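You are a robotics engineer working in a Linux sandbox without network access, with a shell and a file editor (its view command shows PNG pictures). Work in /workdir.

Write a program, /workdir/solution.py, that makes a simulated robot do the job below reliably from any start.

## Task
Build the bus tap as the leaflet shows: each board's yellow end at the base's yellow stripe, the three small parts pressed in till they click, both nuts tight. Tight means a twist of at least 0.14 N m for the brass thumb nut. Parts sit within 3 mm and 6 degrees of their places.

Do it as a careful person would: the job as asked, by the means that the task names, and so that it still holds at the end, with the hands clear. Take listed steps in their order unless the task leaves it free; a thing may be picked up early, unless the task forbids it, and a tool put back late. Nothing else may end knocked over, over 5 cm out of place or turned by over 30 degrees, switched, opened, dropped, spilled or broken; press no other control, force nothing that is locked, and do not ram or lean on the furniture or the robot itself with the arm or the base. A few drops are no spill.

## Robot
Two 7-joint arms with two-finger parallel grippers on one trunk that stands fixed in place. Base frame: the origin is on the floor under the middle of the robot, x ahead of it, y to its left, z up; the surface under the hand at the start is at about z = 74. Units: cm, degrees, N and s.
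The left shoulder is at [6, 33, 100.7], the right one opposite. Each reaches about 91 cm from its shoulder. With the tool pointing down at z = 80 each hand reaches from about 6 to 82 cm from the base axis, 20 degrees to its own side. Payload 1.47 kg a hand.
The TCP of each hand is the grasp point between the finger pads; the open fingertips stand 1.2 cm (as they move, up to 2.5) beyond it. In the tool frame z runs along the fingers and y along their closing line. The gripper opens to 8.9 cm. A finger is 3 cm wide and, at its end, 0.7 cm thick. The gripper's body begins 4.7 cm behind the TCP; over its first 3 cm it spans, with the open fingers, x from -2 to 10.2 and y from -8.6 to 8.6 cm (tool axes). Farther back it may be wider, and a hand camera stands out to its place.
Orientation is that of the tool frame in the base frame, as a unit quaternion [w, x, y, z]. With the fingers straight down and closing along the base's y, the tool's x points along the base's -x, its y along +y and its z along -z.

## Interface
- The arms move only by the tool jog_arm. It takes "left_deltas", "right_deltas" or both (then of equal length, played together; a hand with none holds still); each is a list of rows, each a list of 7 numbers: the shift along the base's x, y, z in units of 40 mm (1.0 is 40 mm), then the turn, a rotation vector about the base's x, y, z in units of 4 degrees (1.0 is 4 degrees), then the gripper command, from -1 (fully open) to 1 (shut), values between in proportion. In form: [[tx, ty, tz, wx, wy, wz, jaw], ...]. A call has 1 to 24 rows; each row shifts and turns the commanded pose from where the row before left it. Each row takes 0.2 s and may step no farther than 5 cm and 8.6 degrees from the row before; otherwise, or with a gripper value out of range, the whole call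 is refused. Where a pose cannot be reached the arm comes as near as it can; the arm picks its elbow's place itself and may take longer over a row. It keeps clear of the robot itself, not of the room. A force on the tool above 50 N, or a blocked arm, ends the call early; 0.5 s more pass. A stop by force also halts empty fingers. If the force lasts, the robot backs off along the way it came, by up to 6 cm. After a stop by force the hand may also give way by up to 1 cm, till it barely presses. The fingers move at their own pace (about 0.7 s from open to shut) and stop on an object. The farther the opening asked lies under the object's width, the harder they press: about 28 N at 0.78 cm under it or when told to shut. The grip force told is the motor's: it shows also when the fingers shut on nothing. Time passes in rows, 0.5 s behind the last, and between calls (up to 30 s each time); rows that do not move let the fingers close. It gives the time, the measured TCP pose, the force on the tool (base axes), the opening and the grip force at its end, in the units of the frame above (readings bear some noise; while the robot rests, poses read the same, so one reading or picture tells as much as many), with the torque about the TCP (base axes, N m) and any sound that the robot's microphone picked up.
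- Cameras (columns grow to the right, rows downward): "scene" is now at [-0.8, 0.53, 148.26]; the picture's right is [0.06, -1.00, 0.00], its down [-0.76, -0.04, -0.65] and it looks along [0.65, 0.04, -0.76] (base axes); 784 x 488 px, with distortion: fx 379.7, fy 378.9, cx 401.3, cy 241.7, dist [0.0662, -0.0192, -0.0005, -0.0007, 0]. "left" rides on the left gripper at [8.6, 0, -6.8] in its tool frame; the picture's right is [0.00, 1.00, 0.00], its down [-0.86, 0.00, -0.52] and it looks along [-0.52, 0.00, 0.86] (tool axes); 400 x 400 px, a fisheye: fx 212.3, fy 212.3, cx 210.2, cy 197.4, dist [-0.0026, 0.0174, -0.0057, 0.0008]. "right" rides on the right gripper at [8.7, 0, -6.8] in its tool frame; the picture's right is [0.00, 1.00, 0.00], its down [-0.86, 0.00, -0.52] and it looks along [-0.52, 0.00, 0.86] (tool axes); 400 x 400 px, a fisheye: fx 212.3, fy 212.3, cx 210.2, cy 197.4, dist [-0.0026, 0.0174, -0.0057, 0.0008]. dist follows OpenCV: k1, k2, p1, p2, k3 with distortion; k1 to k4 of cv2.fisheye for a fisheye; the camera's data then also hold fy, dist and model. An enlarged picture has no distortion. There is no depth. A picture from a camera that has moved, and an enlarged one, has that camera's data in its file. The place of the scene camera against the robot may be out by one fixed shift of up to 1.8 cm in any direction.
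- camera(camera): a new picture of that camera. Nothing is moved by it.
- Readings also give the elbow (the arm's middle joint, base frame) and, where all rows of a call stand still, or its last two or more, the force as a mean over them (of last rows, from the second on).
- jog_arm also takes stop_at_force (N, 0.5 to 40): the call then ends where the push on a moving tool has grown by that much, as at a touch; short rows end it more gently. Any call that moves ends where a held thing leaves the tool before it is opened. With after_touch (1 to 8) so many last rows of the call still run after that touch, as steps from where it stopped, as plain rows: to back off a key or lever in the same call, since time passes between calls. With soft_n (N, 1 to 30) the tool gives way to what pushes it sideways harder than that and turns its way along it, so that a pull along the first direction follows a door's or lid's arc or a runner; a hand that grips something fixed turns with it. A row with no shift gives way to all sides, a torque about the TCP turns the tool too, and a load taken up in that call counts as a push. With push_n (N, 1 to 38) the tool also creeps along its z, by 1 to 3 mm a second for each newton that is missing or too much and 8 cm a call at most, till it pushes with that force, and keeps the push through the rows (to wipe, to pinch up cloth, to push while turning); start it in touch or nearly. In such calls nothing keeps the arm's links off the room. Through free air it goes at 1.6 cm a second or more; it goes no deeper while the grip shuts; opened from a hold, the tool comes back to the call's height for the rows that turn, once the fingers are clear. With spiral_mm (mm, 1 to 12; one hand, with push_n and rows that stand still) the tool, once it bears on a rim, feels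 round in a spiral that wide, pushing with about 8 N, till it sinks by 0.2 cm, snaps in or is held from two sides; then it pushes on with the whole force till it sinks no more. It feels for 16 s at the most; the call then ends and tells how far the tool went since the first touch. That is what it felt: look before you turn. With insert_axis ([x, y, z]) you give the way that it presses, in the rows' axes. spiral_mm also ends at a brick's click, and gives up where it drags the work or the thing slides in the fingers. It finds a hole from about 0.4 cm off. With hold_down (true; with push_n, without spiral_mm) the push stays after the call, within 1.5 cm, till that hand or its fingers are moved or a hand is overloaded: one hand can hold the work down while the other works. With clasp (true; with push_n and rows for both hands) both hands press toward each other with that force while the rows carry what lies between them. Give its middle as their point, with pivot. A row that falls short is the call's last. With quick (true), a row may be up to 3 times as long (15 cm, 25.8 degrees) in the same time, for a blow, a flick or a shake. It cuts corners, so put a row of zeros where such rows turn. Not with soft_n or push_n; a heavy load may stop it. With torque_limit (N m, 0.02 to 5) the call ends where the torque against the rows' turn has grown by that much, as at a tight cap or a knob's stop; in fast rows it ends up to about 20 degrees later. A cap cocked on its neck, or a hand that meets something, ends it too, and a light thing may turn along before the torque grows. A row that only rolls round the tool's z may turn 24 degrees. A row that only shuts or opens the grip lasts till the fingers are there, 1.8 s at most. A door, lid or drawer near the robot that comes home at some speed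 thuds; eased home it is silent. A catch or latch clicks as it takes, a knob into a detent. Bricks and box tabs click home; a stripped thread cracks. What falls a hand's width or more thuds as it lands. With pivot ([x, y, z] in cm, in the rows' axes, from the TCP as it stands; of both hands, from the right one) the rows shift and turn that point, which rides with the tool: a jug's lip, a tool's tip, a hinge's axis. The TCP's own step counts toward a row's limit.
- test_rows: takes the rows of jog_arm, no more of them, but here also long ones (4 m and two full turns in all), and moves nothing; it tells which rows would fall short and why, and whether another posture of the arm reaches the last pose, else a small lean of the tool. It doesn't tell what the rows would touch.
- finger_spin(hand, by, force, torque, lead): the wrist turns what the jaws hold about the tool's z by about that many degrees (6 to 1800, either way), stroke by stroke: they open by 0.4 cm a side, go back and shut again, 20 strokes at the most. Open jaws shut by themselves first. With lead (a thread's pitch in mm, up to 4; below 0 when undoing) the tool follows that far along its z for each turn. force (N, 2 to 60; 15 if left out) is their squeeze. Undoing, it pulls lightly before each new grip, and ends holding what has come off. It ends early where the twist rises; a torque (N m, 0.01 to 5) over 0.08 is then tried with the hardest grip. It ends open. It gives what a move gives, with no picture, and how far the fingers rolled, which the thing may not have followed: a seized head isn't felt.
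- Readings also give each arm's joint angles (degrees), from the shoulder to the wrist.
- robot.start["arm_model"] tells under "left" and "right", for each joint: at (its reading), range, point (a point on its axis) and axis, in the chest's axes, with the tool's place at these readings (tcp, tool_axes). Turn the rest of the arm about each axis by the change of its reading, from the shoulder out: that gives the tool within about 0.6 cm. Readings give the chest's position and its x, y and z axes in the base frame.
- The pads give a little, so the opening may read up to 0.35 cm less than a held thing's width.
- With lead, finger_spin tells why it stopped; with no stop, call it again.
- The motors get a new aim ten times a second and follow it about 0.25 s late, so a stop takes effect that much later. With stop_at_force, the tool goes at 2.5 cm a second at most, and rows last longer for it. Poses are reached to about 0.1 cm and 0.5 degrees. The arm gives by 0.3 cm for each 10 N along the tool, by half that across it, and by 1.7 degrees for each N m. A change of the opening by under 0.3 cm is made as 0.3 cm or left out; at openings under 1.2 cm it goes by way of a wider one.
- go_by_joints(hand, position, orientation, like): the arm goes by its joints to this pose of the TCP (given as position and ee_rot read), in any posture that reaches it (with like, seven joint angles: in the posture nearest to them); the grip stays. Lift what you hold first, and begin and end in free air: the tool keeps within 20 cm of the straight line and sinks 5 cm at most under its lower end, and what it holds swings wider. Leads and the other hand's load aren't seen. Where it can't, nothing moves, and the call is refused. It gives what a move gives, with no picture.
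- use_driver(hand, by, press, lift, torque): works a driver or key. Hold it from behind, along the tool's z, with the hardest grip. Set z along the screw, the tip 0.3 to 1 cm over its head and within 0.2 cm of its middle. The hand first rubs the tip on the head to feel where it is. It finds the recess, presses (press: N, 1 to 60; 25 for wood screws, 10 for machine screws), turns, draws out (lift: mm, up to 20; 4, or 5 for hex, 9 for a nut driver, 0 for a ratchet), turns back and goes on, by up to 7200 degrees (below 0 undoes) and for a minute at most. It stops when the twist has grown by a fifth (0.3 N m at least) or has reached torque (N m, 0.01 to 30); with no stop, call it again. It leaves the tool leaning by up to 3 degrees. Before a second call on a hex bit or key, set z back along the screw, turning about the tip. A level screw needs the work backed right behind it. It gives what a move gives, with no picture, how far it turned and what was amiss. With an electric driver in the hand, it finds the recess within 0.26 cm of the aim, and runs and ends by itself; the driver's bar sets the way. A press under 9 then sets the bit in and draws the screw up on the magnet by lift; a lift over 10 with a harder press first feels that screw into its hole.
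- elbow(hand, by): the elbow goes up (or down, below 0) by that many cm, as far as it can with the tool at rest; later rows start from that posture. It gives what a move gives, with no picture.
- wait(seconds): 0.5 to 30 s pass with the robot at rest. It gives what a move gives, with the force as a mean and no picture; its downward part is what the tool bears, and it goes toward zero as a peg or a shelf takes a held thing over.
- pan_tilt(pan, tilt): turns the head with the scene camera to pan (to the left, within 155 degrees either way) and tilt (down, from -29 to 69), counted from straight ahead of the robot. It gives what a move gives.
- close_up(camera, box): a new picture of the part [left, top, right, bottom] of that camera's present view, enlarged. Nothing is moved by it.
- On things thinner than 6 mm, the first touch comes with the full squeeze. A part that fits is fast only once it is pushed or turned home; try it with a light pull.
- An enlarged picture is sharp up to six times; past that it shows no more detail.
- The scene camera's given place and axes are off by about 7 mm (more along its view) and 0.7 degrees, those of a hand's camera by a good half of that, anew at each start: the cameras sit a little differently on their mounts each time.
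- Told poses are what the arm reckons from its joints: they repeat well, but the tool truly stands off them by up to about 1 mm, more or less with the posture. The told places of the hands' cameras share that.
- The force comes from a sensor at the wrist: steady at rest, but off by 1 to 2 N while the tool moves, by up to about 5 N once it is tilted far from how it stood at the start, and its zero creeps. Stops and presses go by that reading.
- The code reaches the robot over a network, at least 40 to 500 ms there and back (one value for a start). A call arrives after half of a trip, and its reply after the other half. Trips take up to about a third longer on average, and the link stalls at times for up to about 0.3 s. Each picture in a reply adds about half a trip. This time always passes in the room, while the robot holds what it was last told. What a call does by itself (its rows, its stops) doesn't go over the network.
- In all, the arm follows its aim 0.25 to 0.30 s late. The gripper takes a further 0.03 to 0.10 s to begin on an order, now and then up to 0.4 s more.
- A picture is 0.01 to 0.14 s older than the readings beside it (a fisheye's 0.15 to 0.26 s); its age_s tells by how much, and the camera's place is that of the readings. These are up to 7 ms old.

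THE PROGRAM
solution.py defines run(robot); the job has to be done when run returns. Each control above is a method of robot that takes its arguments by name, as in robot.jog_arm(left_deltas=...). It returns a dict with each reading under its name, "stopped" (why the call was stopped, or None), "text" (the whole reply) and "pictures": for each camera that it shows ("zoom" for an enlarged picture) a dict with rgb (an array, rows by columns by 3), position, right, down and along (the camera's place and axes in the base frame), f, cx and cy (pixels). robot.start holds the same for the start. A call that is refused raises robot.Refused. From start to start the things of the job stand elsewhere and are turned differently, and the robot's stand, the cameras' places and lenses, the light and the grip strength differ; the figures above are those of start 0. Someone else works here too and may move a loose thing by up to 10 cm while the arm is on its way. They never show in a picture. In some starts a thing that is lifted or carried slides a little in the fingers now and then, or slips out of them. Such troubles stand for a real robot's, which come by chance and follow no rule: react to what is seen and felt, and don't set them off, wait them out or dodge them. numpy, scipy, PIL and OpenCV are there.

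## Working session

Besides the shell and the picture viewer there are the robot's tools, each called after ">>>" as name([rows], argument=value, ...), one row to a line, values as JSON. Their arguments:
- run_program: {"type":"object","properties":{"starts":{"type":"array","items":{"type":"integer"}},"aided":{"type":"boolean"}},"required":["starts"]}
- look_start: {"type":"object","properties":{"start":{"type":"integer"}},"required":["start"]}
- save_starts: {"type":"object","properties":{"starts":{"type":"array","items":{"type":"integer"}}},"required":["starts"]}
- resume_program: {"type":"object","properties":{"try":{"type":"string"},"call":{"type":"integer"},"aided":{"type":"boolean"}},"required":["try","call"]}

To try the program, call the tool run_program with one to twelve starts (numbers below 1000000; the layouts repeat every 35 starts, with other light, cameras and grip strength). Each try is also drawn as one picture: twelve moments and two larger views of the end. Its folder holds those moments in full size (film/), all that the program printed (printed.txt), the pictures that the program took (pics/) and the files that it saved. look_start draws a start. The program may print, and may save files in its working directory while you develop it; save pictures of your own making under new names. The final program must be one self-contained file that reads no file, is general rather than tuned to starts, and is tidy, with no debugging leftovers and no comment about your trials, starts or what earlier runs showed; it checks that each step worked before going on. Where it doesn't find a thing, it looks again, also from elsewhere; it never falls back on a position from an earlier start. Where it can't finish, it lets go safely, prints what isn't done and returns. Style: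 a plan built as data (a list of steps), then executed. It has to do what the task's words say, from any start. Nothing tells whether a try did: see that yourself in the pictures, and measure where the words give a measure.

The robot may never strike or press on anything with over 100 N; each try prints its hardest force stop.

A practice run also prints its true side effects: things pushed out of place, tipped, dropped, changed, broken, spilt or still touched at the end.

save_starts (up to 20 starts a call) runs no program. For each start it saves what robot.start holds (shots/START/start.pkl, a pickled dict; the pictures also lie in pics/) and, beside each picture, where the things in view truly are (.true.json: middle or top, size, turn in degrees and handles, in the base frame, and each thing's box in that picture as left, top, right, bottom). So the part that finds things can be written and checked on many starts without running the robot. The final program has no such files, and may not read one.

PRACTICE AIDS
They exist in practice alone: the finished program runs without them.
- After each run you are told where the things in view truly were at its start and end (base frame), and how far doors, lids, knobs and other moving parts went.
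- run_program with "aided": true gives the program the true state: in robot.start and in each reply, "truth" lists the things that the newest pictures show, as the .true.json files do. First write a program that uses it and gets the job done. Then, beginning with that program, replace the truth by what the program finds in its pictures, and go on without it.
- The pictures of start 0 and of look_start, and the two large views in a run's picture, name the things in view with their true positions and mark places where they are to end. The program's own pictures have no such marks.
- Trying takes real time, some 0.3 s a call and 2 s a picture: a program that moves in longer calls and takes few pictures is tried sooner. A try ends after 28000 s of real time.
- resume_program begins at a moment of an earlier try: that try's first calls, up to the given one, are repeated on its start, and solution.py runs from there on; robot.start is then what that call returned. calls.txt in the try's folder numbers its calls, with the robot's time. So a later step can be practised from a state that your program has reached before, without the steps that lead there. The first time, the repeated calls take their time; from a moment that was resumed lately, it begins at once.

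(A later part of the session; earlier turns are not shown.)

```bash
cd /workdir; cat dev/trace.py; cat src/e_hand.py
```

```text
# ======== dev trace (not part of the final program)
import pickle, time, traceback, sys
from PIL import Image
np.set_printoptions(precision=2, suppress=True, linewidth=200)
_L = open('log.txt', 'w'); _T0 = time.time(); _S = dict(n=0, calls=0, clock=0, truth=[], rec=[], builder=None)
def _say(*a): print(f"[{_S['calls']} t{_S['clock']:.0f} r{time.time()-_T0:.0f}]", *a, file=_L, flush=True)
def _p(p): return f"{p[:3,3]}/{Rotation.from_matrix(p[:3,:3]).as_euler('ZYX',degrees=True).round(1)}" if p is not None else 'None'
def _tp(p):
    s=swing(p[:3,2],-Z); q=s@p
    return f"{p[:3,3]} yaw{np.degrees(np.arctan2(-q[1,0],-q[0,0])):.0f} tilt{angle_between(p[:3,2],-Z):.0f}"
def _true(kind, pose):
    key = {'base':'tap base','black board':'black int','green board':'green dri','brown board':'brown','blue module':'blue trans','red module':'red iso','purple plug':'purple','spacer':'spacer bar','nut':'thumb nut'}[kind.name]
    c = apply(pose, (kind.shape.corners.min(0)+kind.shape.corners.max(0))/2)
    ts = sorted((t for t in _S['truth'] if key in t['name']), key=lambda t: np.linalg.norm(c-t['centre']))
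    return f"  TRUE d{np.array(ts[0]['centre'])-c} yaw{ts[0]['yaw']} tilt{ts[0]['tilt']}" if ts else ''
class _Robot:
    def __init__(s, r): s._r = r; s.start = r.start; s.Refused = r.Refused
    def __getattr__(s, name):
        def call(**k):
            _S['calls'] += 1; r = getattr(s._r, name)(**k); _S['clock'] = r.get('clock', _S['clock'])
            if 'truth' in r and r.get('pictures'): _S['truth'] = r['truth']
            h = 'left' if 'left_deltas' in k or k.get('hand') == 'left' else 'right'
            if name == 'test_rows' and 'short' in r['text']: _say('    TEST', r['text'][:200])
            _S['last'] = r.get('text', '')
            if name in ('jog_arm', 'finger_spin', 'go_by_joints') and (r['stopped'] or r.get('heard') or 'push_n' in k or name == 'finger_spin' or 0):
                _say('    ', name, h, {a: b for a, b in k.items() if 'deltas' not in a and a not in ('insert_axis','soft_n','hand','position','orientation','like','lead')}, r[h+'_position'], 'F', r[h+'_contact_force'], 'T', r[h+'_wrist_torque'], 'w', r[h+'_width'], (r['stopped'] or '')[:90], r.get('heard') or '', [l for l in r['text'].splitlines() if 'roll' in l] if name == 'finger_spin' else '')
            return r
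        return call
def _wrap(owner, name, after=None, before=None):
    f = owner[name] if isinstance(owner, dict) else getattr(owner, name)
    def g(*a, **k):
        m = before(*a, **k) if before else None
        try: r = f(*a, **k)
        except Trouble as t:
            _say('!!', name, t, *((_S['last'][:700].replace(chr(10), '; '),) if name == 'follow' else ())); raise
        except Exception:
            _say('!!!', name, traceback.format_exc()[-600:]); raise
        if after: after(r, m, *a, **k)
        return r
    if isinstance(owner, dict): owner[name] = g
    else: setattr(owner, name, g)
    return g
def _tag(view, m, *a, **k):
    _S['n'] += 1; view.id = _S['calls']
def _keep(what, kind, pose, views, **more):
    _S['rec'].append(dict(what=what, kind=kind.name, pose=pose, call=_S['calls'], truth=_S['truth'], views=[dict(id=v.id, focal=v.focal, centre=v.centre, told=v.told, correction=v.correction, planes=None if v.screen is None else v.screen.planes, white=_S['builder'].head.white if v.size[0] > 400 else None) for v in views], **more))
    pickle.dump(_S['rec'], open('rec.pkl', 'wb'))
_wrap(Hand, 'look', _tag); _wrap(Head, 'look', _tag)
def _rec(r, m, kind, views, *a):
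    _say('  recognise', kind.name, [v.id for v in views], 'scene' if views[0].size[0] > 400 else '', f'{r[0]:.2f}', np.array(support(kind.shape, r[1], views)), f'{lettering(kind, r[1], views):.2f}' if kind.colour in LETTERING else '', _p(r[1]), _true(kind, r[1])); _keep('recognise', kind, r[1], views, place=a[0], table=a[1], spread=a[2])
_wrap(globals(), 'recognise', _rec)
def _cc(r, m, sightings, height=None):
    s = as_step(r[0]); _say('  calibration', np.degrees(s[:3]), s[3:], _p(r[1]), _true(BASE, r[1]))
    for v, p in sightings if height else []:
        e = as_step(inverse(r[1]) @ v.told @ r[0] @ inverse(v.pose) @ p); _say('     ', v.id, np.degrees(e[:3]), e[3:], np.array(support(BASE.shape, p, [v]))); _keep('calibrate', BASE, p, [v])
_wrap(globals(), 'camera_correction', _cc)
_wrap(Planner, 'plan', lambda t, m, *a: _say('  plan', *((t.hand.side, 'FINAL' if t.final else 'stage', f'cost {t.cost:.2f} w{t.grip.width:.1f} o{t.grip.opening:.1f} gc{t.grip.cost:.2f}', _tp(t.start @ t.grip.pose), '->', _tp(t.end @ t.grip.pose)) if t else ('NONE',)), f'{time.time()-m:.1f}s'), lambda *a: time.time())
_wrap(Builder, 'carry_out', None, lambda b, step: (_S.update(builder=b), _S.pop('seated', 0), _say('=====', step.action.__name__, step.kind.name, np.array(step.place), step.begun)))
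_wrap(Bench, 'find_base', lambda r, m, b: _say('table', round(b.table, 2)), lambda b: _S.update(builder=b))
_wrap(Bench, 'check_base', lambda r, m, b: gap(m, b.base)[0] > 0 and _say('  BASE ANEW', _p(m), _p(b.base), _true(BASE, b.base)), lambda b: b.base.copy())
_wrap(Bench, 'seen_from_hand', lambda r, m, b, kind, point, *a: _say('  from hand', np.array(point), [_p(p) for p in r]))
_wrap(Builder, 'pick', lambda r, m, b, t, kind, *a: _say('  picked', t.hand.read('width'), 'offset', as_step(t.hand.load.pose @ t.grip.pose)[3:], t.hand.read('joint angles').round()))
def _ml(r, old, hand, view, *a):
    e = as_step(inverse(old) @ hand.load.pose); k = hand.load.kind; p = hand.pose @ hand.load.pose
    _say('  load', view.id, 'moved', hand.load.pose[:3, 3] - old[:3, 3], np.degrees(old[:3,:3] @ e[:3]).round(1), np.array(support(k.shape, p, [view])), _true(k, p)); _keep('load', k, p, [view], tool=hand.pose, old=old, width=hand.load.width)
_wrap(Hand, 'measure_load', _ml, lambda hand, view, *a: hand.load.pose.copy())
def _tr(r, old, b, view, board=None, far=False):
    e = as_step(inverse(old) @ b.base); f = as_step(inverse(b.base) @ r)
    v = view.past(b.assembly(without=BASE).moved(b.base))
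    _say('  track', view.id, 'far' if far else '', e[3:5], np.degrees(e[2]).round(2), np.array(support(BASE.shape, b.base, [v])), *(('board', f[3:5], np.degrees(f[2]).round(2)) if board else ()), _true(BASE, b.base)); _keep('track', BASE, b.base, [v])
_wrap(Bench, 'track', _tr, lambda b, *a, **k: b.base.copy())
def _lu(r, m, b, hand, step, slot, lift):
    e = inverse(b.base) @ hand.pose @ inverse(r) @ b.base; _S['seated'] = r
    _say('  lined up: off', apply(inverse(frame(b.base[:3,:3])), hand.pose[:3,3] - r[:3,3]) - [0,0,lift], np.degrees(as_step(e)[:3]).round(1), hand.read('joint angles').round())
_wrap(Builder, 'line_up', _lu)
for _n in ('press', 'seek'): _wrap(Hand, _n, lambda r, m, hand, *a, _n=_n: 'seated' in _S and _say('      off', _n, apply(inverse(frame(_S['builder'].base[:3,:3])), hand.pose[:3,3] - _S['seated'][:3,3]), np.degrees(as_step(_S['seated'] @ inverse(hand.pose))[:3]).round(1)))
_wrap(Builder, 'seating', lambda r, m, *a: _say('  seating', r and round(r, 2)))
_wrap(Hand, 'follow')
_wrap(Hand, 'open', lambda r, m, hand, w: np.linalg.norm(m[1]) > 4 and _say('      opened', hand.pose[:3, 3] - m[0][:3, 3], m[1], hand.read('contact_force')), lambda hand, w: (hand.pose, hand.read('contact_force')))
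_merit = merit
def merit(kind, pose, views):
    r = _merit(kind, pose, views); who = sys._getframe(1).f_code.co_name
    if who in ('pick', 'is_seated', 'sight_base', 'seating'):
        b = _S['builder']; _say('   merit', who, views[0].id, f'{r:.2f}', np.array(support(kind.shape, pose, views)), _p(inverse(b.base) @ pose if 'seat' in who else pose), _true(kind, pose)); _keep(who, kind, pose, views)
    return r
_run = run
def run(robot):
    global plan
    full = plan()
    plan = lambda: full[:LIMIT or None]
    try: _run(_Robot(robot))
    except Exception: _say(traceback.format_exc()); print('CRASH', traceback.format_exc()[-400:])
    _say('end'); print('calls', _S['calls'], 'clock', _S['clock'], 'real', round(time.time()-_T0))
# ---------------------------------------------------------------- the hands

DOWN = frame(np.diag([-1.0, 1.0, -1.0]))
FULL_WIDTH = 8.88
HOME_POSTURE = np.array([30.0, -45.0, -35.0, 130.0, -25.0, 86.0, -140.0])


def fingertip(width):
    """How far the fingertips stand beyond the TCP at this opening."""
    return np.sqrt(5.3 ** 2 - (width / 2 - 0.95) ** 2) - 2.8


def gripper_boxes(width):
    """The gripper as boxes (x0, x1, y0, y1, z0, z1) in the tool frame; the pads come first."""
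    tip, pad, knuckle = fingertip(width), width / 2, 5.2 + 0.39 * width
    finger = [(-1.5, 1.5, pad, pad + 0.7, tip - 3.9, tip),
              (-0.8, 0.8, pad + 0.7, pad + 1.3, tip - 3.9, tip - 0.8),
              (-1.1, 1.1, pad, (pad + 1.3 + knuckle) / 2, -3.0, tip - 3.6),
              (-1.1, 1.1, pad, knuckle, -7.7, -2.9)]
    boxes = [box for x0, x1, y0, y1, z0, z1 in finger
             for box in ((x0, x1, y0, y1, z0, z1), (x0, x1, -y1, -y0, z0, z1))]
    return boxes + [(-2, 2, -4.9, 4.9, -12, -4.7), (-5.2, -2, -3, 3, -11.5, -7.5), (2, 10.4, -2.3, 2.3, -11, -5.7)]


@functools.lru_cache(None)
def gripper_screen(width):
    """What the gripper hides from its own camera."""
    shape = Shape()
    for box in gripper_boxes(width)[:4]:
        shape.solid(oblong(*box[:4]), *box[4:])
    return shape


@functools.lru_cache(None)
def gripper_points(width):
    """Points all over the gripper's skin, and the room that each of them needs."""
    points, room = [], []
    for index, box in enumerate(gripper_boxes(width)):
        low, high = np.array(box).reshape(3, 2).T
        step = 0.5 if index < 4 else 1.2
        grid = np.array(list(itertools.product(
            *(np.linspace(a, b, int(np.ceil((b - a) / step)) + 1) for a, b in zip(low, high)))))
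        grid = grid[((grid < low + 1e-6) | (grid > high - 1e-6)).any(1)]
        points.append(grid)
        room.append(np.full(len(grid), index >= 4))
    return np.vstack(points), np.concatenate(room)


def way(start, goal, wind=0, step=4.0, angle=8.0):
    """Poses in steps from start to goal, with so many more full turns about the vertical."""
    change = goal[:3, :3] @ start[:3, :3].T
    quaternion = Rotation.from_matrix(change).as_quat()
    yaw = (np.degrees(2 * np.arctan2(*quaternion[2:])) + 180) % 360 - 180 + 360 * wind
    lean = as_step(turn(Z, -yaw) @ frame(change))
    stride = goal[:3, 3] - start[:3, 3]
    count = int(np.ceil(max(1, np.linalg.norm(stride) / step,
                            np.hypot(yaw, np.degrees(np.linalg.norm(lean))) / angle)))
    return [frame((turn(Z, yaw * share) @ nudge(lean * share) @ start)[:3, :3], start[:3, 3] + share * stride)
            for share in np.arange(1, count + 1) / count]


class Arm:
    """The kinematics of one arm."""

    def __init__(self, model, chest):
        self.zero = np.array(model["at"], float)
        self.low, self.high = np.array(model["range"], float).T
        self.points = apply(chest, model["point"])
        self.axes = unit(np.array(model["axis"]) @ chest[:3, :3].T)
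        self.crosses = np.array([np.cross(np.eye(3), axis) for axis in self.axes])
        self.tool = chest @ frame(orthonormal(np.array(model["tool_axes"], float).T), model["tcp"])

    def forward(self, angles):
        """The tool's pose, and each joint's place and axis."""
        turns = np.radians(angles - self.zero)[:, None, None]
        joints = np.tile(np.eye(4), (7, 1, 1))
        joints[:, :3, :3] += np.sin(turns) * self.crosses + (1 - np.cos(turns)) * (self.crosses @ self.crosses)
        joints[:, :3, 3] = self.points - np.einsum("nij,nj->ni", joints[:, :3, :3], self.points)
        chain = np.array(list(itertools.accumulate(joints, np.matmul)))
        return (chain[-1] @ self.tool, np.einsum("nij,nj->ni", chain[:, :3, :3], self.points) + chain[:, :3, 3],
                np.einsum("nij,nj->ni", chain[:, :3, :3], self.axes))

    def follow(self, angles, poses):
        """The joint angles after passing through the poses, and by how much the last is missed."""
        angles = np.array(angles, float)
        for goal, rounds in zip(poses, [2] * (len(poses) - 1) + [10]):
            for _ in range(rounds):
                tool, points, axes = self.forward(angles)
                error = np.r_[20 * cv2.Rodrigues(goal[:3, :3] @ tool[:3, :3].T)[0].ravel(),
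                              goal[:3, 3] - tool[:3, 3]]
                if np.linalg.norm(error) < 0.05:
                    break
                slopes = np.vstack([20 * axes.T, np.cross(axes, tool[:3, 3] - points).T])
                change = np.degrees(slopes.T @ np.linalg.solve(slopes @ slopes.T + 2 * np.eye(6), error))
                angles += change * min(1, 25 / abs(change[:6]).max(initial=1))
        return angles, np.linalg.norm(error)

    def strain(self, angles):
        """How near a posture is to the joints' limits, a stretched elbow or a straight wrist."""
        spare = np.minimum(angles - self.low, self.high - angles)
        spare -= [0, 0, 0, 10, 0, 0, 15]
        if spare.min() < 8:
            return np.inf
        return (ramp(spare, 35, 8) ** 2).sum() + ramp(angles[5], 35, 5) ** 2

    def skin(self, angles):
        """Points on the lower side of the forearm and the wrist."""
        points = self.forward(angles)[1]
        centres = np.vstack([np.linspace(points[3], points[4], 6), np.linspace(points[4], points[6], 3)])
        around = np.vstack([[-Z], np.c_[ring(0, 0, 1, 6), np.zeros(6)], np.c_[ring(0, 0, 0.7, 6), np.full(6, -0.7)]])
        return (centres[:, None] + 5.0 * around).reshape(-1, 3)


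@dataclass
class Load:
    """A part in a hand: its pose in the tool frame, and how wide it is between the pads."""
    kind: Kind
    pose: np.ndarray
    width: float


class Hand:
    """One arm with its gripper and its camera."""

    def __init__(self, robot, side):
        self.robot, self.side, self.reply = robot, side, robot.start
        self.sign = 1 if side == "left" else -1
        start = robot.start
        self.arm = Arm(start["arm_model"][side], frame(np.array(start["chest axes"]).T, start["chest position"]))
        self.home = shift(34, 48 * self.sign, 104) @ turn(Z, 30 * self.sign) @ DOWN
        self.meeting = shift(52, 0, 94) @ swing(-Z, -self.sign * Y) @ turn(Z, 160 * self.sign) @ DOWN
        self.posture = self.arm.follow(HOME_POSTURE, way(self.arm.forward(HOME_POSTURE)[0], self.home))[0]
        self.fisheye = start["pictures"][side]
        self.lens = inverse(self.pose) @ told_pose(self.fisheye)
        self.correction = np.eye(4)
        self.opening, self.load = FULL_WIDTH, None

    def read(self, name):
        return np.array(self.reply[f"{self.side}_{name}"], float)

    @property
    def pose(self):
        return frame(Rotation.from_quat(np.roll(self.read("ee_rot"), -1)).as_matrix(), self.read("position"))

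    @property
    def width(self):
        return round(self.load.width if self.load else float(self.read("width")), 1)

    @property
    def away(self):
        return gap(self.pose, self.home)[0] > 2

    def facing(self, point, distance, attitude):
        """The tool's pose, in this attitude, from which its camera sees the point past the fingers."""
        return shift(*point) @ attitude @ shift(*-(self.lens[:3, 3] + distance * unit([-0.4, 0, 0.917])))

    def posture_at(self, pose):
        """The joint angles with which the arm, coming from home, takes this pose; None if it can't."""
        angles, miss = self.arm.follow(self.posture, way(self.home, pose, step=20, angle=45))
        angles[6] = (angles[6] + 180) % 360 - 180
        return angles if miss < 0.15 else None

    def order(self, control, **arguments):
        """Call one of the robot's controls; returns why it stopped, if it did."""
        try:
            self.reply = getattr(self.robot, control)(**arguments)
        except self.robot.Refused as refusal:
            raise Refusal(f"the robot refused a move ({refusal})") from refusal
        stopped = self.reply["stopped"]
        if self.load and self.opening == 0 and (
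                self.read("width") < self.load.width - 0.6 or "left the tool" in (stopped or "")):
            name, self.load = self.load.kind.name, None
            raise Trouble(f"the {name} slipped out of the fingers")
        return stopped

    def rows(self, poses, still=0):
        poses, jaw = [self.pose, *poses], 1 - 2 * self.opening / FULL_WIDTH
        rows = [[*(b[:3, 3] - a[:3, 3]) / 4, *np.degrees(as_step(frame(b[:3, :3] @ a[:3, :3].T))[:3]) / 4, jaw]
                for a, b in zip(poses, poses[1:])]
        return np.array(rows + [[0] * 6 + [jaw]] * still, float).tolist()

    def jog(self, poses, still=0, **options):
        """Pass through the poses, then stay for so many rows; returns why it stopped, if it did."""
        rows = self.rows(poses, still)
        for first in range(0, len(rows), 24):
            stopped = self.order("jog_arm", **{f"{self.side}_deltas": rows[first:first + 24]}, **options)
            if stopped:
                return stopped
        return None

    def reaches(self, poses):
        """Whether the robot expects to pass through the poses."""
        rows = self.rows(poses[::-(1 + len(poses) // 24)][::-1])
        return "fall short" not in self.robot.test_rows(**{f"{self.side}_deltas": rows})["text"]

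    def route(self, goals, limit=180):
        """The poses through the goals, turning the way round that keeps the last joint within the limit."""
        start, angles, poses = self.pose, self.read("joint angles"), []
        for goal in goals:
            angles = self.arm.follow(angles, way(start, goal, step=8, angle=20))[0]
            over = int(np.sign(angles[6])) if abs(angles[6]) > limit else 0
            angles[6] -= 360 * over
            poses += way(start, goal, -self.sign * over)
            start = goal
        return poses

    def follow(self, poses, within=1.0):
        """Move through free air."""
        stopped = self.jog(poses, 2)
        distance, angle = gap(self.pose, poses[-1])
        if stopped or distance > within or angle > 4 * within:
            raise Trouble(f"the {self.side} hand did not get where it should ({stopped or 'it fell short'})")

    def go(self, goal):
        self.follow(way(self.pose, goal))

    def feel(self, goal, force=4.0, step=0.5):
        """Move gently; returns whether the hand met something on the way."""
        return bool(self.jog(way(self.pose, goal, step=step, angle=2), 2, stop_at_force=force))

    def settle(self, goal, within=0.03):
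        """Correct small errors of the pose."""
        for _ in range(3):
            distance, angle = gap(self.pose, goal)
            if distance < within and angle < 0.3:
                break
            self.go(goal)

    def push(self, force, direction, rows, **options):
        """Push with a force for so many rows; returns whether a click was heard."""
        self.jog([], rows, push_n=force, insert_axis=direction.tolist(), **options)
        return any(sound in (self.reply.get("heard") or "") for sound in ("snap", "click"))

    def press(self, force, direction, rows=10):
        """Push straight, giving way to the sides."""
        return self.push(force, direction, rows, soft_n=2)

    def seek(self, force, direction):
        """Feel round for the hole, then push."""
        return self.push(force, direction, 2, spiral_mm=4)

    def spin(self, degrees, squeeze, torque):
        """Screw on what is between the pads; returns whether the twist rose."""
        self.load = None
        stopped = self.order("finger_spin", hand=self.side, by=degrees, force=squeeze, torque=torque, lead=NUT_PITCH)
        self.opening = self.width
        return "twist" in (stopped or "")

    def open(self, width):
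        self.opening, self.load = min(width, FULL_WIDTH), None
        self.jog([], 1)

    def shut(self):
        self.opening = 0
        self.jog([], 1)

    def go_home(self):
        """Go to the place beside the work, and take up the posture that leaves most freedom."""
        if self.away and self.jog(self.route([self.home])):
            raise Trouble(f"the {self.side} hand was stopped on its way")
        if self.away or abs(self.read("joint angles") - self.posture).max() > 12:
            quaternion = np.roll(Rotation.from_matrix(self.home[:3, :3]).as_quat(), 1)
            with contextlib.suppress(Refusal):
                self.order("go_by_joints", hand=self.side, position=self.home[:3, 3].tolist(),
                           orientation=quaternion.tolist(), like=self.posture.tolist())

    def measure_load(self, view):
        """See how the part sits between the pads."""
        load, tool = self.load, self.pose
        pose = held_pose(load.kind, view, tool, tool @ load.pose, apply(tool, (fingertip(load.width) - 0.4) * Z))
        if pose is None:
            raise Trouble(f"the {load.kind.name} does not sit in the fingers as it should")
        load.pose = inverse(tool) @ pose

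    def look(self, point, radius):
        """An enlarged picture of what lies within the radius of a point."""
        ray = apply(inverse(self.pose @ self.lens), point)
        lens, size = self.fisheye, np.array(self.fisheye["rgb"].shape[1::-1])
        middle = [lens["cx"], lens["cy"]] + lens["f"] * unit(ray[:2]) * np.arccos(unit(ray)[2])
        half = max(lens["f"] * np.arctan(radius / np.linalg.norm(ray)), 34)
        middle = np.clip(middle, half, size - half)
        box = [int(edge) for edge in (*(middle - half), *(middle + half))]
        picture = self.robot.close_up(camera=self.side, box=box)["pictures"]["zoom"]
        screen = gripper_screen(round(self.width + (0.3 if self.load else 0), 1)).moved(self.pose)
        return View(picture["rgb"], picture["f"], (picture["cx"], picture["cy"]), told_pose(picture),
                    self.correction, screen)
```

```bash
cd /workdir; cat src/f_table.py src/g_grips.py
```

```text
# ---------------------------------------------------------------- what stands on the table

CELL, CORNER, CELLS = 0.25, np.array([15.0, -70.0]), (380, 580)
GRID = CORNER + CELL * np.moveaxis(np.indices(CELLS), 0, -1)
WORK_AREA = oblong(30, 98, -48, 54)
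LOW_CLUTTER, BATTERY_HEIGHT, LEAFLET_HEIGHT = 2.6, 8.0, 27.0


def disc(radius):
    return cv2.getStructuringElement(cv2.MORPH_ELLIPSE, (2 * int(radius) + 1,) * 2)


def under(heights, points):
    """A height map's values under the points."""
    cells = np.clip(np.rint((points[..., :2] - CORNER) / CELL).astype(int), 0, np.array(CELLS) - 1)
    return heights[cells[..., 0], cells[..., 1]]


def from_above(view, mask, z, outside=0):
    """A picture's mask as it falls on the grid at the height z."""
    plane = inverse(view.pose)[:3] @ [[0, CELL, CORNER[0]], [CELL, 0, CORNER[1]], [0, 0, z], [0, 0, 1]]
    lens = np.array([[view.focal, 0, view.centre[0]], [0, view.focal, view.centre[1]], [0, 0, 1]])
    flat = cv2.warpPerspective(mask.astype(np.uint8), lens @ plane, CELLS[::-1], borderValue=outside,
                               flags=cv2.INTER_NEAREST | cv2.WARP_INVERSE_MAP)
    return flat > 0


def hull(view, mask, table):
    """For each cell, how high a thing could stand there that stays within the mask."""
    standing, heights = from_above(view, mask, table + 0.3), np.zeros(CELLS, np.float32)
    for level in np.arange(0.3, BATTERY_HEIGHT, 0.4):
        standing &= from_above(view, mask, table + level, outside=1)
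        heights[standing] = level + 0.3
    return heights


class Head:
    """The head camera, whose errors are learnt from places that the hand cameras measured."""

    def __init__(self, robot):
        self.robot, self.correction, self.white, self.landmarks = robot, np.eye(4), None, []
        robot.pan_tilt(pan=0, tilt=52)
        self.picture = robot.camera(camera="scene")["pictures"]["scene"]
        self.told = told_pose(self.picture)

    def look(self, outline, z):
        """An enlarged picture of a stretch of the table."""
        local = apply(inverse(self.told @ self.correction), np.c_[outline, np.full(len(outline), z)])
        pixels = [self.picture["cx"], self.picture["cy"]] + self.picture["f"] * local[:, :2] / local[:, 2:]
        pixels = np.clip(pixels, 0, self.picture["rgb"].shape[1::-1])
        box = [int(edge) for edge in (*pixels.min(0), *pixels.max(0))]
        picture = self.robot.close_up(camera="scene", box=box)["pictures"]["zoom"]
        lens = picture["f"], (picture["cx"], picture["cy"]), told_pose(picture), self.correction
        if self.white is None:
            sheets = leaflets(View(picture["rgb"], *lens), z)
            self.white = np.percentile(picture["rgb"][sheets], 75, axis=0) if sheets.any() else np.ones(3)
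        return View(whitened(picture["rgb"], self.white), *lens)

    def learn(self, view, seemed, measured):
        """Take in that what seemed to lie at one place in the view lies at another."""
        if self.landmarks and angle_between(seemed - view.eye, measured - view.eye) > 2.5:
            return
        self.landmarks.append((unit(apply(inverse(view.pose), seemed)), measured))
        rays, places = map(np.array, zip(*self.landmarks))

        def errors(step):
            misses = unit(apply(inverse(self.told @ nudge(step)), places)) - rays
            misses[-1] *= 2
            return np.r_[misses.ravel() / 0.003, step / np.repeat([0.012, 1.2], 3)]

        self.correction = nudge(optimize.least_squares(errors, np.zeros(6), loss="soft_l1", x_scale="jac").x)


def leaflets(view, table):
    """Which pixels show the big white sheets that stand at the back; their lower ends may lie in shade."""
    saturation, value, scale = view.hsv[..., 1], view.hsv[..., 2], view.scale([65, 0, table])
    pale = saturation < 0.2

    def sheets(brightness):
        white = pale & (value > brightness * np.percentile(value[pale], 90))
        white = cv2.morphologyEx(white.astype(np.uint8), cv2.MORPH_CLOSE, disc(2))
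        white = ndimage.binary_fill_holes(np.pad(white, ((1, 0), (1, 1)), constant_values=1))[1:, 1:-1]
        wide = np.ones((int(4 * scale), int(7 * scale)), np.uint8)
        return cv2.morphologyEx(white.astype(np.uint8), cv2.MORPH_OPEN, wide) > 0

    labels, _ = ndimage.label(sheets(0.78))
    downwards = [[0, 0, 0], [0, 1, 0], [0, 1, 0]]
    return ndimage.binary_dilation(np.isin(labels, labels[0][labels[0] > 0]), downwards, int(8 * scale), sheets(0.66))


def candidates(kind, view, table, barred):
    """Poses at which the kind may lie, outside the barred pixels; the likeliest come first."""
    tint, clutter = view.tint(kind.colour).copy(), view.clutter()
    scale = view.scale(view.on_level(view.size / 2, table))
    if kind.colour == "white":
        tint -= cv2.morphologyEx(tint, cv2.MORPH_OPEN, disc(1.6 * scale))
    tint = cv2.GaussianBlur(tint * ~barred, (0, 0), 0.5 * scale)
    summits = (tint > cv2.dilate(tint, disc(1.5 * scale)) - 0.001) & (tint > 0.08)
    peaks = cv2.connectedComponentsWithStats(summits.astype(np.uint8))[3][1:]
    places = view.on_level(peaks[np.argsort(-tint[tuple(peaks.astype(int).T[::-1])])], table + 1.2)
    places = places[((places[:, :2] > WORK_AREA[0] - 4) & (places[:, :2] < WORK_AREA[2] + 4)).all(1)]
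    anchor = kind.shape.spots[kind.shape.colours == kind.colour, :3].mean(0)
    resting, found = kind.resting(table, 15 if kind.size > 4 else 30), []
    for place in places[:45]:
        poses = [shift(*(place - apply(pose, anchor))[:2]) @ pose for pose in resting]
        score, pose = search(kind.shape, poses, [view], 1.0 + 0.15 * kind.size)[0]
        own, near, far = (view.silhouette(kind.shape, pose, margin) for margin in (0, 0.5, 1.2))
        alone = (clutter & own).sum() / max(own.sum(), 1) - (clutter & far & ~near).sum() / max((far & ~near).sum(), 1)
        if (barred & own).sum() < 0.8 * own.sum():
            found.append((score + alone / max(kind.size, 3), pose))
    kept = []
    for _, pose in sorted(found, key=lambda result: -result[0]):
        if all(gap(pose, other)[0] > 0.4 * kind.size for other in kept):
            kept.append(pose)
    return kept


class Space:
    """What is in the hands' way, as height maps made from a picture of the whole work area."""

    def __init__(self, view, table, shunned, work=None, wanted=None):
        """Shunned tool poses led to trouble; work is the assembly; wanted are the pixels of a part to be taken."""
        self.table, self.cruise, self.shunned = table, table + 10.5, shunned
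        clutter, sheets, scale = view.clutter(), leaflets(view, table), view.scale([65, 0, table])
        behind = np.cumsum(np.cumsum(from_above(view, sheets, table), 0) > 0, 0) * CELL
        leaning = np.minimum(2.0 * behind + (behind > 0), LEAFLET_HEIGHT).astype(np.float32)
        leaning = np.maximum(leaning, cv2.dilate(leaning * (leaning > 6), np.ones((1, 9), np.uint8)))
        teal = cv2.morphologyEx((view.tint("teal") > 0.3).astype(np.uint8), cv2.MORPH_OPEN, disc(0.3 * scale))
        teal = cv2.morphologyEx(teal, cv2.MORPH_CLOSE, disc(0.5 * scale))
        batteries = np.mean([from_above(view, teal, table + level) for level in np.linspace(2.2, 5.8, 10)], 0) > 0.55
        self.fixed = table + np.maximum(leaning, np.float32(BATTERY_HEIGHT) * batteries)
        self.solid = self.fixed.copy()
        if work is not None:
            clutter &= ~view.silhouette(work, np.eye(4), 0)
            near = np.linalg.norm(GRID - work.corners.mean(0)[:2], axis=2) < 10
            self.solid[near] = np.maximum(self.solid[near], work.tops(GRID[near]))
        self.loose = hull(view, clutter & ~sheets & (True if wanted is None else ~wanted), table)
        self.maps = {at_work: (cv2.dilate(heights, disc(1)), cv2.dilate(heights, disc(3)) + 0.5)
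                     for at_work, heights in ((True, self.fixed), (False, self.solid))}
        taken = (self.loose > 0) | (self.solid > table)
        self.room = cv2.distanceTransform((~taken).astype(np.uint8), cv2.DIST_L2, 5) * CELL

    def blocks(self, pose, width, at_work=False):
        """Whether the gripper would hit the table, a leaflet, a battery or (unless at work) the assembly."""
        points, bulky = gripper_points(round(width, 1))
        points, (close, wide) = apply(pose, points), self.maps[at_work]
        return (points[:, 2] < np.where(bulky, under(wide, points), under(close, points) - 0.1)).any()

    def effort(self, hand, pose, width, at_work=False):
        """How awkward and how risky a pose is for a hand; infinite where it won't do."""
        if self.blocks(pose, width, at_work):
            return np.inf
        angles = hand.posture_at(pose)
        if angles is None:
            return np.inf
        skin = hand.arm.skin(angles)
        lifted, miss = hand.arm.follow(angles, [shift(z=np.clip(self.cruise + 4 - pose[2, 3], 0, 9)) @ pose])
        if miss > 0.15 or (skin[:, 2] < under(self.maps[False][1], skin)).any():
            return np.inf
        points = apply(pose, gripper_points(round(width, 1))[0])
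        height, loose = points[:, 2] - self.table, under(self.loose, points)
        risk = 0.06 * (height < np.minimum(loose, LOW_CLUTTER)).sum() + 0.01 * (height < loose).sum()
        risk += 2.5 * sum(np.hypot(*(inverse(pose) @ other)[:2, 3]) < 1.5 and gap(pose, other)[1] < 20
                          for other in self.shunned)
        return max(hand.arm.strain(angles), hand.arm.strain(lifted)) + risk

    def lifted(self, hand, pose):
        """The pose, raised till gripper and load pass over the assembly and the batteries."""
        points = gripper_points(hand.width)[0]
        if hand.load:
            points = np.vstack([points, apply(hand.load.pose, hand.load.kind.shape.corners)])
        return shift(z=max(0, self.cruise - apply(pose, points)[:, 2].min())) @ pose

    def travel(self, hand, goal):
        """Rise, cross over, and come down to the goal, as far as the height of free air; False if it can't."""
        ends = [self.lifted(hand, pose) for pose in (hand.pose, goal)]
        tilt = max(angle_between(pose[:3, 2], -Z) for pose in ends)
        if tilt > 27 or any(self.blocks(pose, hand.width) for pose in hand.route(ends)[::2]):
            upright = [turned_in_place(swing(pose[:3, 2], -Z), pose) for pose in ends]
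            ends[1:1] = [self.lifted(hand, shift(min(0, 58 - pose[0, 3])) @ pose) for pose in upright]
        route = next(filter(hand.reaches, (hand.route(ends, limit) for limit in (180, 140, 220))), None)
        if route:
            hand.follow(route, within=2.5)
        return bool(route)

    def viewpoint(self, hands, point, distance, slant, unlike=None):
        """The best hand and pose to look at a point from this distance, at about that slant."""
        options = []
        for hand, yaw, pitch in itertools.product(hands, range(0, 360, 30), (-30, -10, 12, 35)):
            pose = hand.facing(point, distance, turn(Z, yaw) @ DOWN @ turn(Y, pitch))
            sight = apply(pose, hand.lens[:3, 3]) - point
            cost = (abs(angle_between(sight, Z) - slant) / 15 + gap(hand.pose, pose)[1] / 400
                    + abs(point[1] - 33 * hand.sign) / 40 + (0 if hand.away else 0.2))
            if unlike is not None:
                cost += 3 * ramp(angle_between(sight, unlike.eye - point), 40, 15)
            options.append((cost, hand, self.lifted(hand, pose)))
        return cheapest(options, lambda hand, pose: self.effort(hand, pose, hand.width))


def cheapest(options, more):
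    """Of options (cost, ...), the best once more(...) is added to its cost; None if none will do."""
    best = None
    for cost, *option in sorted(options, key=lambda option: option[0]):
        if best and cost >= best[0]:
            break
        cost += more(*option)
        if cost < (best[0] if best else np.inf):
            best = (cost, *option)
    return best


# ---------------------------------------------------------------- grips

TIP_CLEARANCE = 0.15
TURNING_TILTS = (-60, -55, -50, -35, -30, 30, 35, 50, 55, 60)


@dataclass
class Grip:
    """The tool's pose in a part's frame, the part's width there, and how wide the fingers open for it."""
    pose: np.ndarray
    width: float
    opening: float
    cost: float


def grips(kind, holds, ups, tilts):
    """Grips, tilted about their closing axes, that keep the pads off the table with each of the axes up."""
    found = []
    for (axis, low, high), tilt, side in itertools.product(holds, tilts, (1, -1)):
        along = apply(turn(axis, tilt), -ups[0])
        across = np.cross(side * axis, along)
        if any(abs(axis @ up) > 0.1 or along @ up > -0.4 for up in ups):
            continue
        centre, extent = (np.array(high) + low) / 2, np.array(high) - low
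        tips = []
        for offset in np.linspace(-0.9, 0.9, 7):
            tip = centre + offset * across
            room = [0.4 + (tip @ up + kind.height(up) - kind.ledge - TIP_CLEARANCE - 0.4 - 1.1 * abs(across @ up))
                    / -(along @ up) for up in ups]
            depth = min(abs(along) @ extent / 2 - 0.2, *room)
            tips.append((min(depth, 0.5) - 0.25 * abs(offset), depth, tip))
        quality, depth, tip = max(tips, key=lambda option: option[0])
        width = extent @ abs(axis)
        cost = 0.5 - quality + 15 * (1 - abs(axis).max()) + (abs(tilt) / 40 if len(ups) == 1 else 0)
        backs = [back for back in (0, 0.3, 0.6) if depth - back > -0.15]
        for back, play in itertools.product(backs, (1.2, 0.7)):
            place = tip + (depth - back - fingertip(width)) * along
            found.append(Grip(frame(np.column_stack([across, side * axis, along]), place), width, width + play,
                              cost + 2 * back + (1.2 - play)))
    return found


def ways_round(kind, pose, up):
    """The poses that are the same as this one and keep that axis up."""
    return [pose @ twin for twin in kind.twins if np.allclose(apply(twin, up), up)]


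@dataclass
class Transfer:
    """A hand takes a part, lying at start, with a grip and brings it to the end."""
    cost: float
    hand: Hand
    grip: Grip
    start: np.ndarray
    end: np.ndarray
    final: bool = False


class Planner:
    """Chooses how a part gets to its place: at once, or by way of a free spot, where it may be turned over."""

    def __init__(self, space, hands, kind):
        self.space, self.hands, self.kind = space, hands, kind
        self.fitting = grips(kind, kind.holds[:1], [Z], [0])

    def effort(self, hand, grip, pose, at_work=False):
        tool = pose @ grip.pose
        if self.space.blocks(tool @ shift(z=-5), grip.opening, at_work):
            return np.inf
        return self.space.effort(hand, tool, grip.opening, at_work) + abs(tool[1, 3] - 33 * hand.sign) / 60

    def transfer(self, choices, starts, ends, final=False):
        """The best transfer with one of these grips from one of the starts to one of the ends (cost, pose)."""
        best_ends = {}

        def rest(hand, grip, start):
            cost = self.effort(hand, grip, start)
            key = hand.side, id(grip)
            if cost < np.inf and key not in best_ends:
                best_ends[key] = cheapest(ends, lambda end: self.effort(hand, grip, end, final))
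            return cost + best_ends[key][0] if best_ends.get(key) else np.inf

        options = [(grip.cost, hand, grip, start) for grip in choices for hand in self.hands for start in starts]
        best = cheapest(options, rest)
        return best and Transfer(*best, best_ends[best[1].side, id(best[2])][1], final)

    def spots(self, count):
        """The roomiest places on the near side of the table, and how much their room falls short."""
        places = np.array(list(itertools.product(range(36, 54, 3), range(-39, 40, 3))), float)
        costs = (2 * ramp(under(self.space.room, places), 13, 3) + abs(abs(places[:, 1]) - 20) / 60
                 + 0.5 * ramp(places[:, 0], 46, 36))
        chosen = []
        for index in np.argsort(costs):
            if len(chosen) < count and all(np.linalg.norm(places[index] - other) > 10 for _, other in chosen):
                chosen.append((costs[index], places[index]))
        return chosen

    def lying(self, up, place, yaw):
        return shift(*place, self.space.table + self.kind.height(up)) @ turn(Z, yaw) @ swing(up, Z)

    def staged(self, up, spots):
        """The poses, with that axis up at the spots, from which the part can be taken further."""
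        ends, rest = [], self.kind.settles(up)
        deepest = {grip.pose[:3, :3].tobytes(): grip for grip in self.turning(rest)[1][::-1]}.values()
        for cost, place in spots:
            for yaw in range(0, 360, 45):
                pose = self.lying(rest, place, yaw)
                best = cheapest([(grip.cost, hand, grip) for grip in deepest for hand in self.hands],
                                lambda hand, grip: self.effort(hand, grip, pose))
                if best:
                    ends.append((cost + best[0], self.lying(up, place, yaw)))
        return ends

    def turning(self, up):
        """For a part with that axis up: the axis to have up when it is let go, and the grips that bring it there.

        A small part is let go short of a quarter turn, or the pads would meet the table; it topples the rest.
        """
        if up[2] > 0.5:
            return Z, self.fitting
        next_up = Z if up[2] > -0.5 else X
        for next_up in (next_up, unit(next_up + np.tan(np.radians(20)) * up)):
            choices = grips(self.kind, self.kind.holds, [up, next_up], TURNING_TILTS)
            if choices:
                break
        return next_up, choices

    def plan(self, pose, goals, moved):
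        """The next transfer of a part that has to get from the pose to one of the goals; None if there is none."""
        pose, up = self.kind.tidied(pose)
        starts, (next_up, choices) = ways_round(self.kind, pose, up), self.turning(up)
        if up[2] > 0.5:
            onward = self.transfer(choices, starts, [(0, goal) for goal in goals], final=True)
        elif moved or (under(self.space.room, pose[:3, 3]) > 5 and pose[0, 3] < 56):
            spots = [(0, pose[:2, 3]), *self.spots(2)]
            onward = self.transfer(choices, starts, self.staged(next_up, spots))
        else:
            onward = None
        if onward and (moved or onward.cost < 5):
            return onward
        carrying = grips(self.kind, self.kind.holds, [up], (0, -15, 15, -30, 30, -45, 45))
        aside = self.transfer(carrying, starts, self.staged(up, self.spots(3)))
        return onward if not aside or (onward and onward.cost < aside.cost + 1) else aside

    def in_place(self, pose):
        """The best hand, grip and tool pose for working on a part of the assembly."""
        grip = self.fitting[0]
        best = cheapest([(0, hand, way_round) for hand in self.hands for way_round in ways_round(self.kind, pose, Z)],
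                        lambda hand, way_round: self.effort(hand, grip, way_round, at_work=True))
        if not best:
            raise Trouble(f"no hand can reach the {self.kind.name}")
        return best[1], grip, best[2] @ grip.pose

    def refuge(self, hand):
        """A pose at a free spot in which the hand can leave the part that it holds."""
        grip, pose = Grip(inverse(hand.load.pose), hand.width, hand.width + 0.8, 0), hand.pose @ hand.load.pose
        up = self.kind.settles(pose[2, :3])
        ends = [(cost, self.lying(up, place, yaw)) for cost, place in self.spots(5) for yaw in range(0, 360, 45)]
        best = cheapest(ends, lambda end: self.effort(hand, grip, end))
        return best[1] if best else frame(pose[:3, :3], self.lying(up, self.spots(1)[0][1], 0)[:3, 3])
```

```bash
cd /workdir; nproc; for d in runs/041_*; do echo $d $(tail -1 $d/printed.txt) $(stat -c %y $d/log.txt | cut -c12-19); done; cat src/c_parts.py | sed -n 1,208p
```

```text
2
runs/041_start326 calls 708 clock 1438.1 real 3010 01:19:40
runs/041_start366 calls 656 clock 1462.5 real 3391 01:26:48
runs/041_start367 calls 820 clock 1731.4 real 3908 01:33:57
runs/041_start368 calls 653 clock 1521.2 real 3335 01:25:05
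runs/041_start371 calls 724 clock 1557.3 real 3308 01:25:27
runs/041_start372 calls 631 clock 1270.1 real 2924 01:17:32
runs/041_start373 calls 615 clock 1272.1 real 3013 01:20:33
runs/041_start374 calls 739 clock 1480.2 real 3275 01:24:06
runs/041_start375 calls 711 clock 1460.7 real 3139 01:22:38
runs/041_start376 calls 630 clock 1386.6 real 3044 01:19:33
runs/041_start380 calls 699 clock 1585.6 real 3424 01:25:53
runs/041_start384 calls 665 clock 1543.0 real 3201 01:22:50
# ---------------------------------------------------------------- the kit

PLATE, STANDOFF, BOARD, SPACER = 1.0, 0.6, 0.16, 2.4      # thicknesses and heights
POST_X, POST_Y = 4.3, 2.0
TALL_POST, SHORT_POST = 7.0, 6.4
NUT_PITCH = 0.8                                           # mm
POSTS = list(itertools.product((-POST_X, POST_X), (-POST_Y, POST_Y)))
MODULE_X, PURPLE_X = 1.7, 1.5                             # the sockets' places along their boards
SOCKET_TOP = 0.98                                         # over a board's underside

# The lettering on a module reads from its long nose to its short one.
LETTERING = {
    "red": """......###..##.##..#.###..###.......
              ......##....#.#...#.##..#..##......
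              ......#.#...###...#..####...#......
              ......#.#...###...#.#.####.##......
              ......##.....#....#..##..###.......""",
    "blue": """........###......#....#....#.......
               ......#######...###...##...#.......
               ......##...##..####...###..#.......
               ......##.......####...###..#.......
               ......##.......##.##..######.......
               ......##......######..#..###.......
               ......##...##.#######.#..###.......
               .......#####..##...##.#...##.......
               ........###........................""",
}


def base_shape():
    """The origin lies on the plate, between the posts; the yellow stripe is at -x."""
    shape = Shape(0.25)
    shape.solid(oblong(-7.45, 7.45, -4.45, 4.45), -PLATE, 0)
    shape.mark(oblong(-7.33, 7.33, -4.34, 4.34), 0)
    shape.mark(oblong(-7.31, -5.78, -3.99, 3.99), 0)
    for x, y in POSTS:
        top, taper, tip = (TALL_POST, 0.1, 0.154) if x * y > 0 else (SHORT_POST, 0.4, 0.09)
        shape.prism(ring(x, y, 0.517, 6, 30), 0, STANDOFF)
        shape.prism(ring(x, y, 0.238, 16), STANDOFF, top - taper, top=False, foot=False)
        shape.mark(ring(x, y, tip, 8), top)
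    shape.paint("yellow", [-6.9, -6.2], np.linspace(-3.6, 3.6, 10), [0], Z)
    shape.paint("grey", np.linspace(-3, 6.8, 6), np.linspace(-3, 3.9, 5), [0], Z)
    return shape


def board_shape(colour):
    """The origin lies on the underside, between the holes; the yellow end is at -x."""
    shape = Shape(0.2)
    shape.prism(oblong(-5.62, 5.0, -2.8, 2.8), 0, BOARD)
    shape.edge([-4.97, -2.8, BOARD], [-4.97, 2.8, BOARD], Z, Z)
    for x, y in POSTS:
        shape.mark(ring(x, y, 0.315, 12), BOARD)
    shape.paint("yellow", [-5.3], np.linspace(-2.5, 2.5, 12), [BOARD], Z)
    shape.paint(colour, [-4.6, -3.6, 3.7, 4.6], [-1.2, -0.4, 0.4, 1.2], [BOARD], Z)
    shape.paint(colour, np.linspace(-3, 3, 6), [-2.55, 2.55], [BOARD], Z)
    if colour == "dark":
        for x in (-MODULE_X, MODULE_X):
            shape.prism(oblong(x - 1.505, x + 1.385, -0.64, 0.64), BOARD, SOCKET_TOP, foot=False)
            shape.mark(oblong(x - 1.365, x + 0.065, -0.5, 0.5), SOCKET_TOP)
            shape.mark(oblong(x + 0.385, x + 1.245, -0.5, 0.5), SOCKET_TOP)
            shape.paint("white", x + np.linspace(-1.3, 1.3, 4), [-0.55, 0.55], [SOCKET_TOP], Z)
    elif colour == "green":
        shape.prism(oblong(0.43, 2.55, -0.64, 0.64), BOARD, SOCKET_TOP)
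        shape.mark(oblong(0.57, 2.41, -0.5, 0.5), SOCKET_TOP)
        shape.paint("dark", np.linspace(0.6, 2.4, 4), [-0.45, 0.45], [SOCKET_TOP], Z)
    else:
        shape.prism(oblong(-1.48, 1.48, -0.56, 0.56), BOARD, 1.5)
        for x in (-1, 0, 1):
            shape.mark(ring(x, 0, 0.26, 8), 1.5)
        shape.paint("green", np.linspace(-1.3, 1.3, 6), [-0.4, 0.4], [1.5], Z)
    return shape


def yellow_ends():
    """The room that the yellow stripe and the boards' yellow ends take up."""
    shape = Shape()
    shape.solid(oblong(-7.3, -5.0, -4.0, 4.0), 0, SHORT_POST)
    return shape


def plug_shape(colour, length, width, noses):
    shape = Shape(length / 22)
    low, high = [-length / 2, -width / 2, -0.3], [length / 2, width / 2, 1.0]
    shape.prism(oblong(low[0], high[0], low[1], high[1]), -0.3, 1.0, rounding=0.08)
    shape.paint_box(colour, low, high)
    for x0, x1 in noses:
        shape.prism(oblong(x0, x1, -0.36, 0.36), -1.0, -0.3, top=False, rounding=0.03)
        shape.paint_box("dark", [x0, -0.36, -1.0], [x1, 0.36, -0.3], 2)
    return shape


def spacer_shape():
    shape = Shape(0.15)
    top = SPACER / 2
    for y in (-POST_Y, POST_Y):
        shape.prism(ring(0, y, 0.59), -top, top)
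        for side in (-1, 1):
            shape.mark(ring(0, y, 0.428, 12), side * top, side)
            shape.paint("dark", [-0.1, 0.1], [y - 0.1, y + 0.1], [side * top], side * Z)
    shape.prism(oblong(-0.47, 0.47, -1.55, 1.55), -top, top, rounding=0.05)
    edges = shape.edges
    shape.edges = edges[(abs(abs(edges[:, 1]) - 1.5) > 0.11) | (abs(edges[:, 0]) > 0.38)]
    shape.paint_box("white", [-0.47, -1.4, -top], [0.47, 1.4, top], 4)
    return shape


def nut_shape():
    """A knurled head on a narrower collar."""
    shape = Shape(0.15, rough=0.035)
    shape.prism(ring(0, 0, 1.03), -0.4, 0.7)
    shape.prism(ring(0, 0, 0.72), -0.7, -0.4, top=False)
    for side, hole in ((-1, 0.34), (1, 0.28)):
        shape.mark(ring(0, 0, hole, 12), 0.7 * side, side)
        shape.paint("gleam", [-0.48, 0.48], [-0.4, 0, 0.4], [0.7 * side], side * Z)
        shape.paint("dark", [-0.06, 0.06], [-0.06, 0.06], [0.7 * side], side * Z)
    for x, y in ring(0, 0, 1.03, 8):
        shape.paint("brass", [x], [y], [0.3], unit([x, y, 0]))
    return shape


def collar_shape():
    """The rim of a nut's collar alone."""
    shape = Shape(0.15, rough=0.035)
    shape.mark(ring(0, 0, 0.72), -0.7, -1)
    shape.paint("gleam", [-0.48, 0.48], [0], [-0.7], -Z)
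    return shape


@dataclass(eq=False)
class Kind:
    """A kind of part."""
    name: str
    shape: Shape
    colour: str                      # what it is noticed by
    holds: tuple = ()                # (closing axis, low corner, high corner); it is fitted by the first
    rests: tuple = (Z,)              # which of its axes may point up when it lies about
    twins: tuple = (np.eye(4),)      # turns that leave it the same
    ledge: float = 0.0               # how high over its underside the fingertips have to stay
    round: bool = False              # whether its turn about its own z is of no account

    def __post_init__(self):
        self.size = np.ptp(self.shape.corners, axis=0).max()

    def height(self, up):
        """How high its origin is when it rests with that axis up."""
        return -(self.shape.corners @ up).min()

    def settles(self, up):
        """The axis that points up at rest, if it is let go with this one up."""
        return max(self.rests, key=lambda axis: axis @ up)

    def resting(self, level, step):
        """Its poses when it rests at that level, turned in steps of so many degrees."""
        poses = []
        for up in self.rests:
            alike = sum(np.allclose(apply(twin, up), up) for twin in self.twins)
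            poses += [shift(z=level + self.height(up)) @ turn(Z, yaw) @ swing(up, Z)
                      for yaw in np.arange(0, 360 / alike, step)]
        return poses

    def tidied(self, pose):
        """Of the poses that look the same, the one with a resting axis most nearly up; and that axis."""
        if self.round:
            pose = pose @ turn(Z, np.degrees(np.arctan2(pose[2, 1], pose[2, 0])))
        return max(((pose @ twin, up) for twin in self.twins for up in self.rests),
                   key=lambda pair: pair[0][2, :3] @ pair[1])


def board_kind(name, colour, noticed_by, x0, x1, half_width, top):
    block = [x0, -half_width, BOARD], [x1, half_width, top]
    return Kind(name, board_shape(colour), noticed_by, ((Y, *block), (X, *block)), ledge=BOARD + 0.05)


def underside_kind(board, colour):
    """A board that lies upside down and is taken by its long edges; its frame is turned over with it."""
    shape = board.shape.moved(OVER)
    for x, y in POSTS:
        shape.mark(ring(x, y, 0.315, 12), 0)
    shape.paint(colour, np.linspace(-4.5, 4.5, 6), [-1.2, 0, 1.2], [0], Z)
    return Kind(board.name, shape, colour, tuple((Y, [x - 1, -2.8, -0.8], [x + 1, 2.8, 0]) for x in (0, -3, 3)))


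def plug_kind(name, colour, length, width, noses, twins=(np.eye(4),)):
    low, high = [-length / 2, -width / 2, -0.3], [length / 2, width / 2, 1.0]
    return Kind(name, plug_shape(colour, length, width, noses), colour,
                ((Y, low, high), (X, low, high), (Z, [*low[:2], -1.0], high)), (Z, Y, -Y, X, -X, -Z), twins)


OVER = turn(X, 180)
MODULE_NOSES = ((-1.16, -0.1), (0.56, 1.11))

BASE = Kind("base", base_shape(), "yellow")
BLACK = board_kind("black board", "dark", "yellow", -3.21, 3.09, 0.64, SOCKET_TOP)
GREEN = board_kind("green board", "green", "green", 0.43, 2.55, 0.64, SOCKET_TOP)
BROWN = board_kind("brown board", "brown", "green", -1.48, 1.48, 0.56, 1.5)
BOARDS = BLACK, GREEN, BROWN
UNDERSIDES = {board: underside_kind(board, colour) for board, colour in zip(BOARDS, ("dark", "green", "brown"))}
BLUE = plug_kind("blue module", "blue", 2.8, 2.0, MODULE_NOSES)
RED = plug_kind("red module", "red", 2.8, 2.0, MODULE_NOSES)
PURPLE = plug_kind("purple plug", "purple", 2.0, 1.3, ((-0.72, 0.72),), (np.eye(4), turn(Z, 180)))
BAR = Kind("spacer", spacer_shape(), "white",
           ((Y, [-0.5, -2.59, -0.5], [0.5, 2.59, 1.2]), (X, [-0.48, -1.5, -0.9], [0.48, 1.5, 1.2]),
            *((apply(turn(Z, skew), Y), [-0.1, -2.59, -0.5], [0.1, 2.59, 1.2]) for skew in (-30, -18, 18, 30))),
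           (Z, X), (np.eye(4), *(turn(axis, 180) for axis in (X, Y, Z))))
NUT = Kind("nut", nut_shape(), "brass", ((Y, [-0.9, -1.03, -0.7], [0.9, 1.03, 0.7]),), (Z, X, -Z),
           tuple(turn(Z, yaw) for yaw in range(0, 360, 30)), round=True)
```

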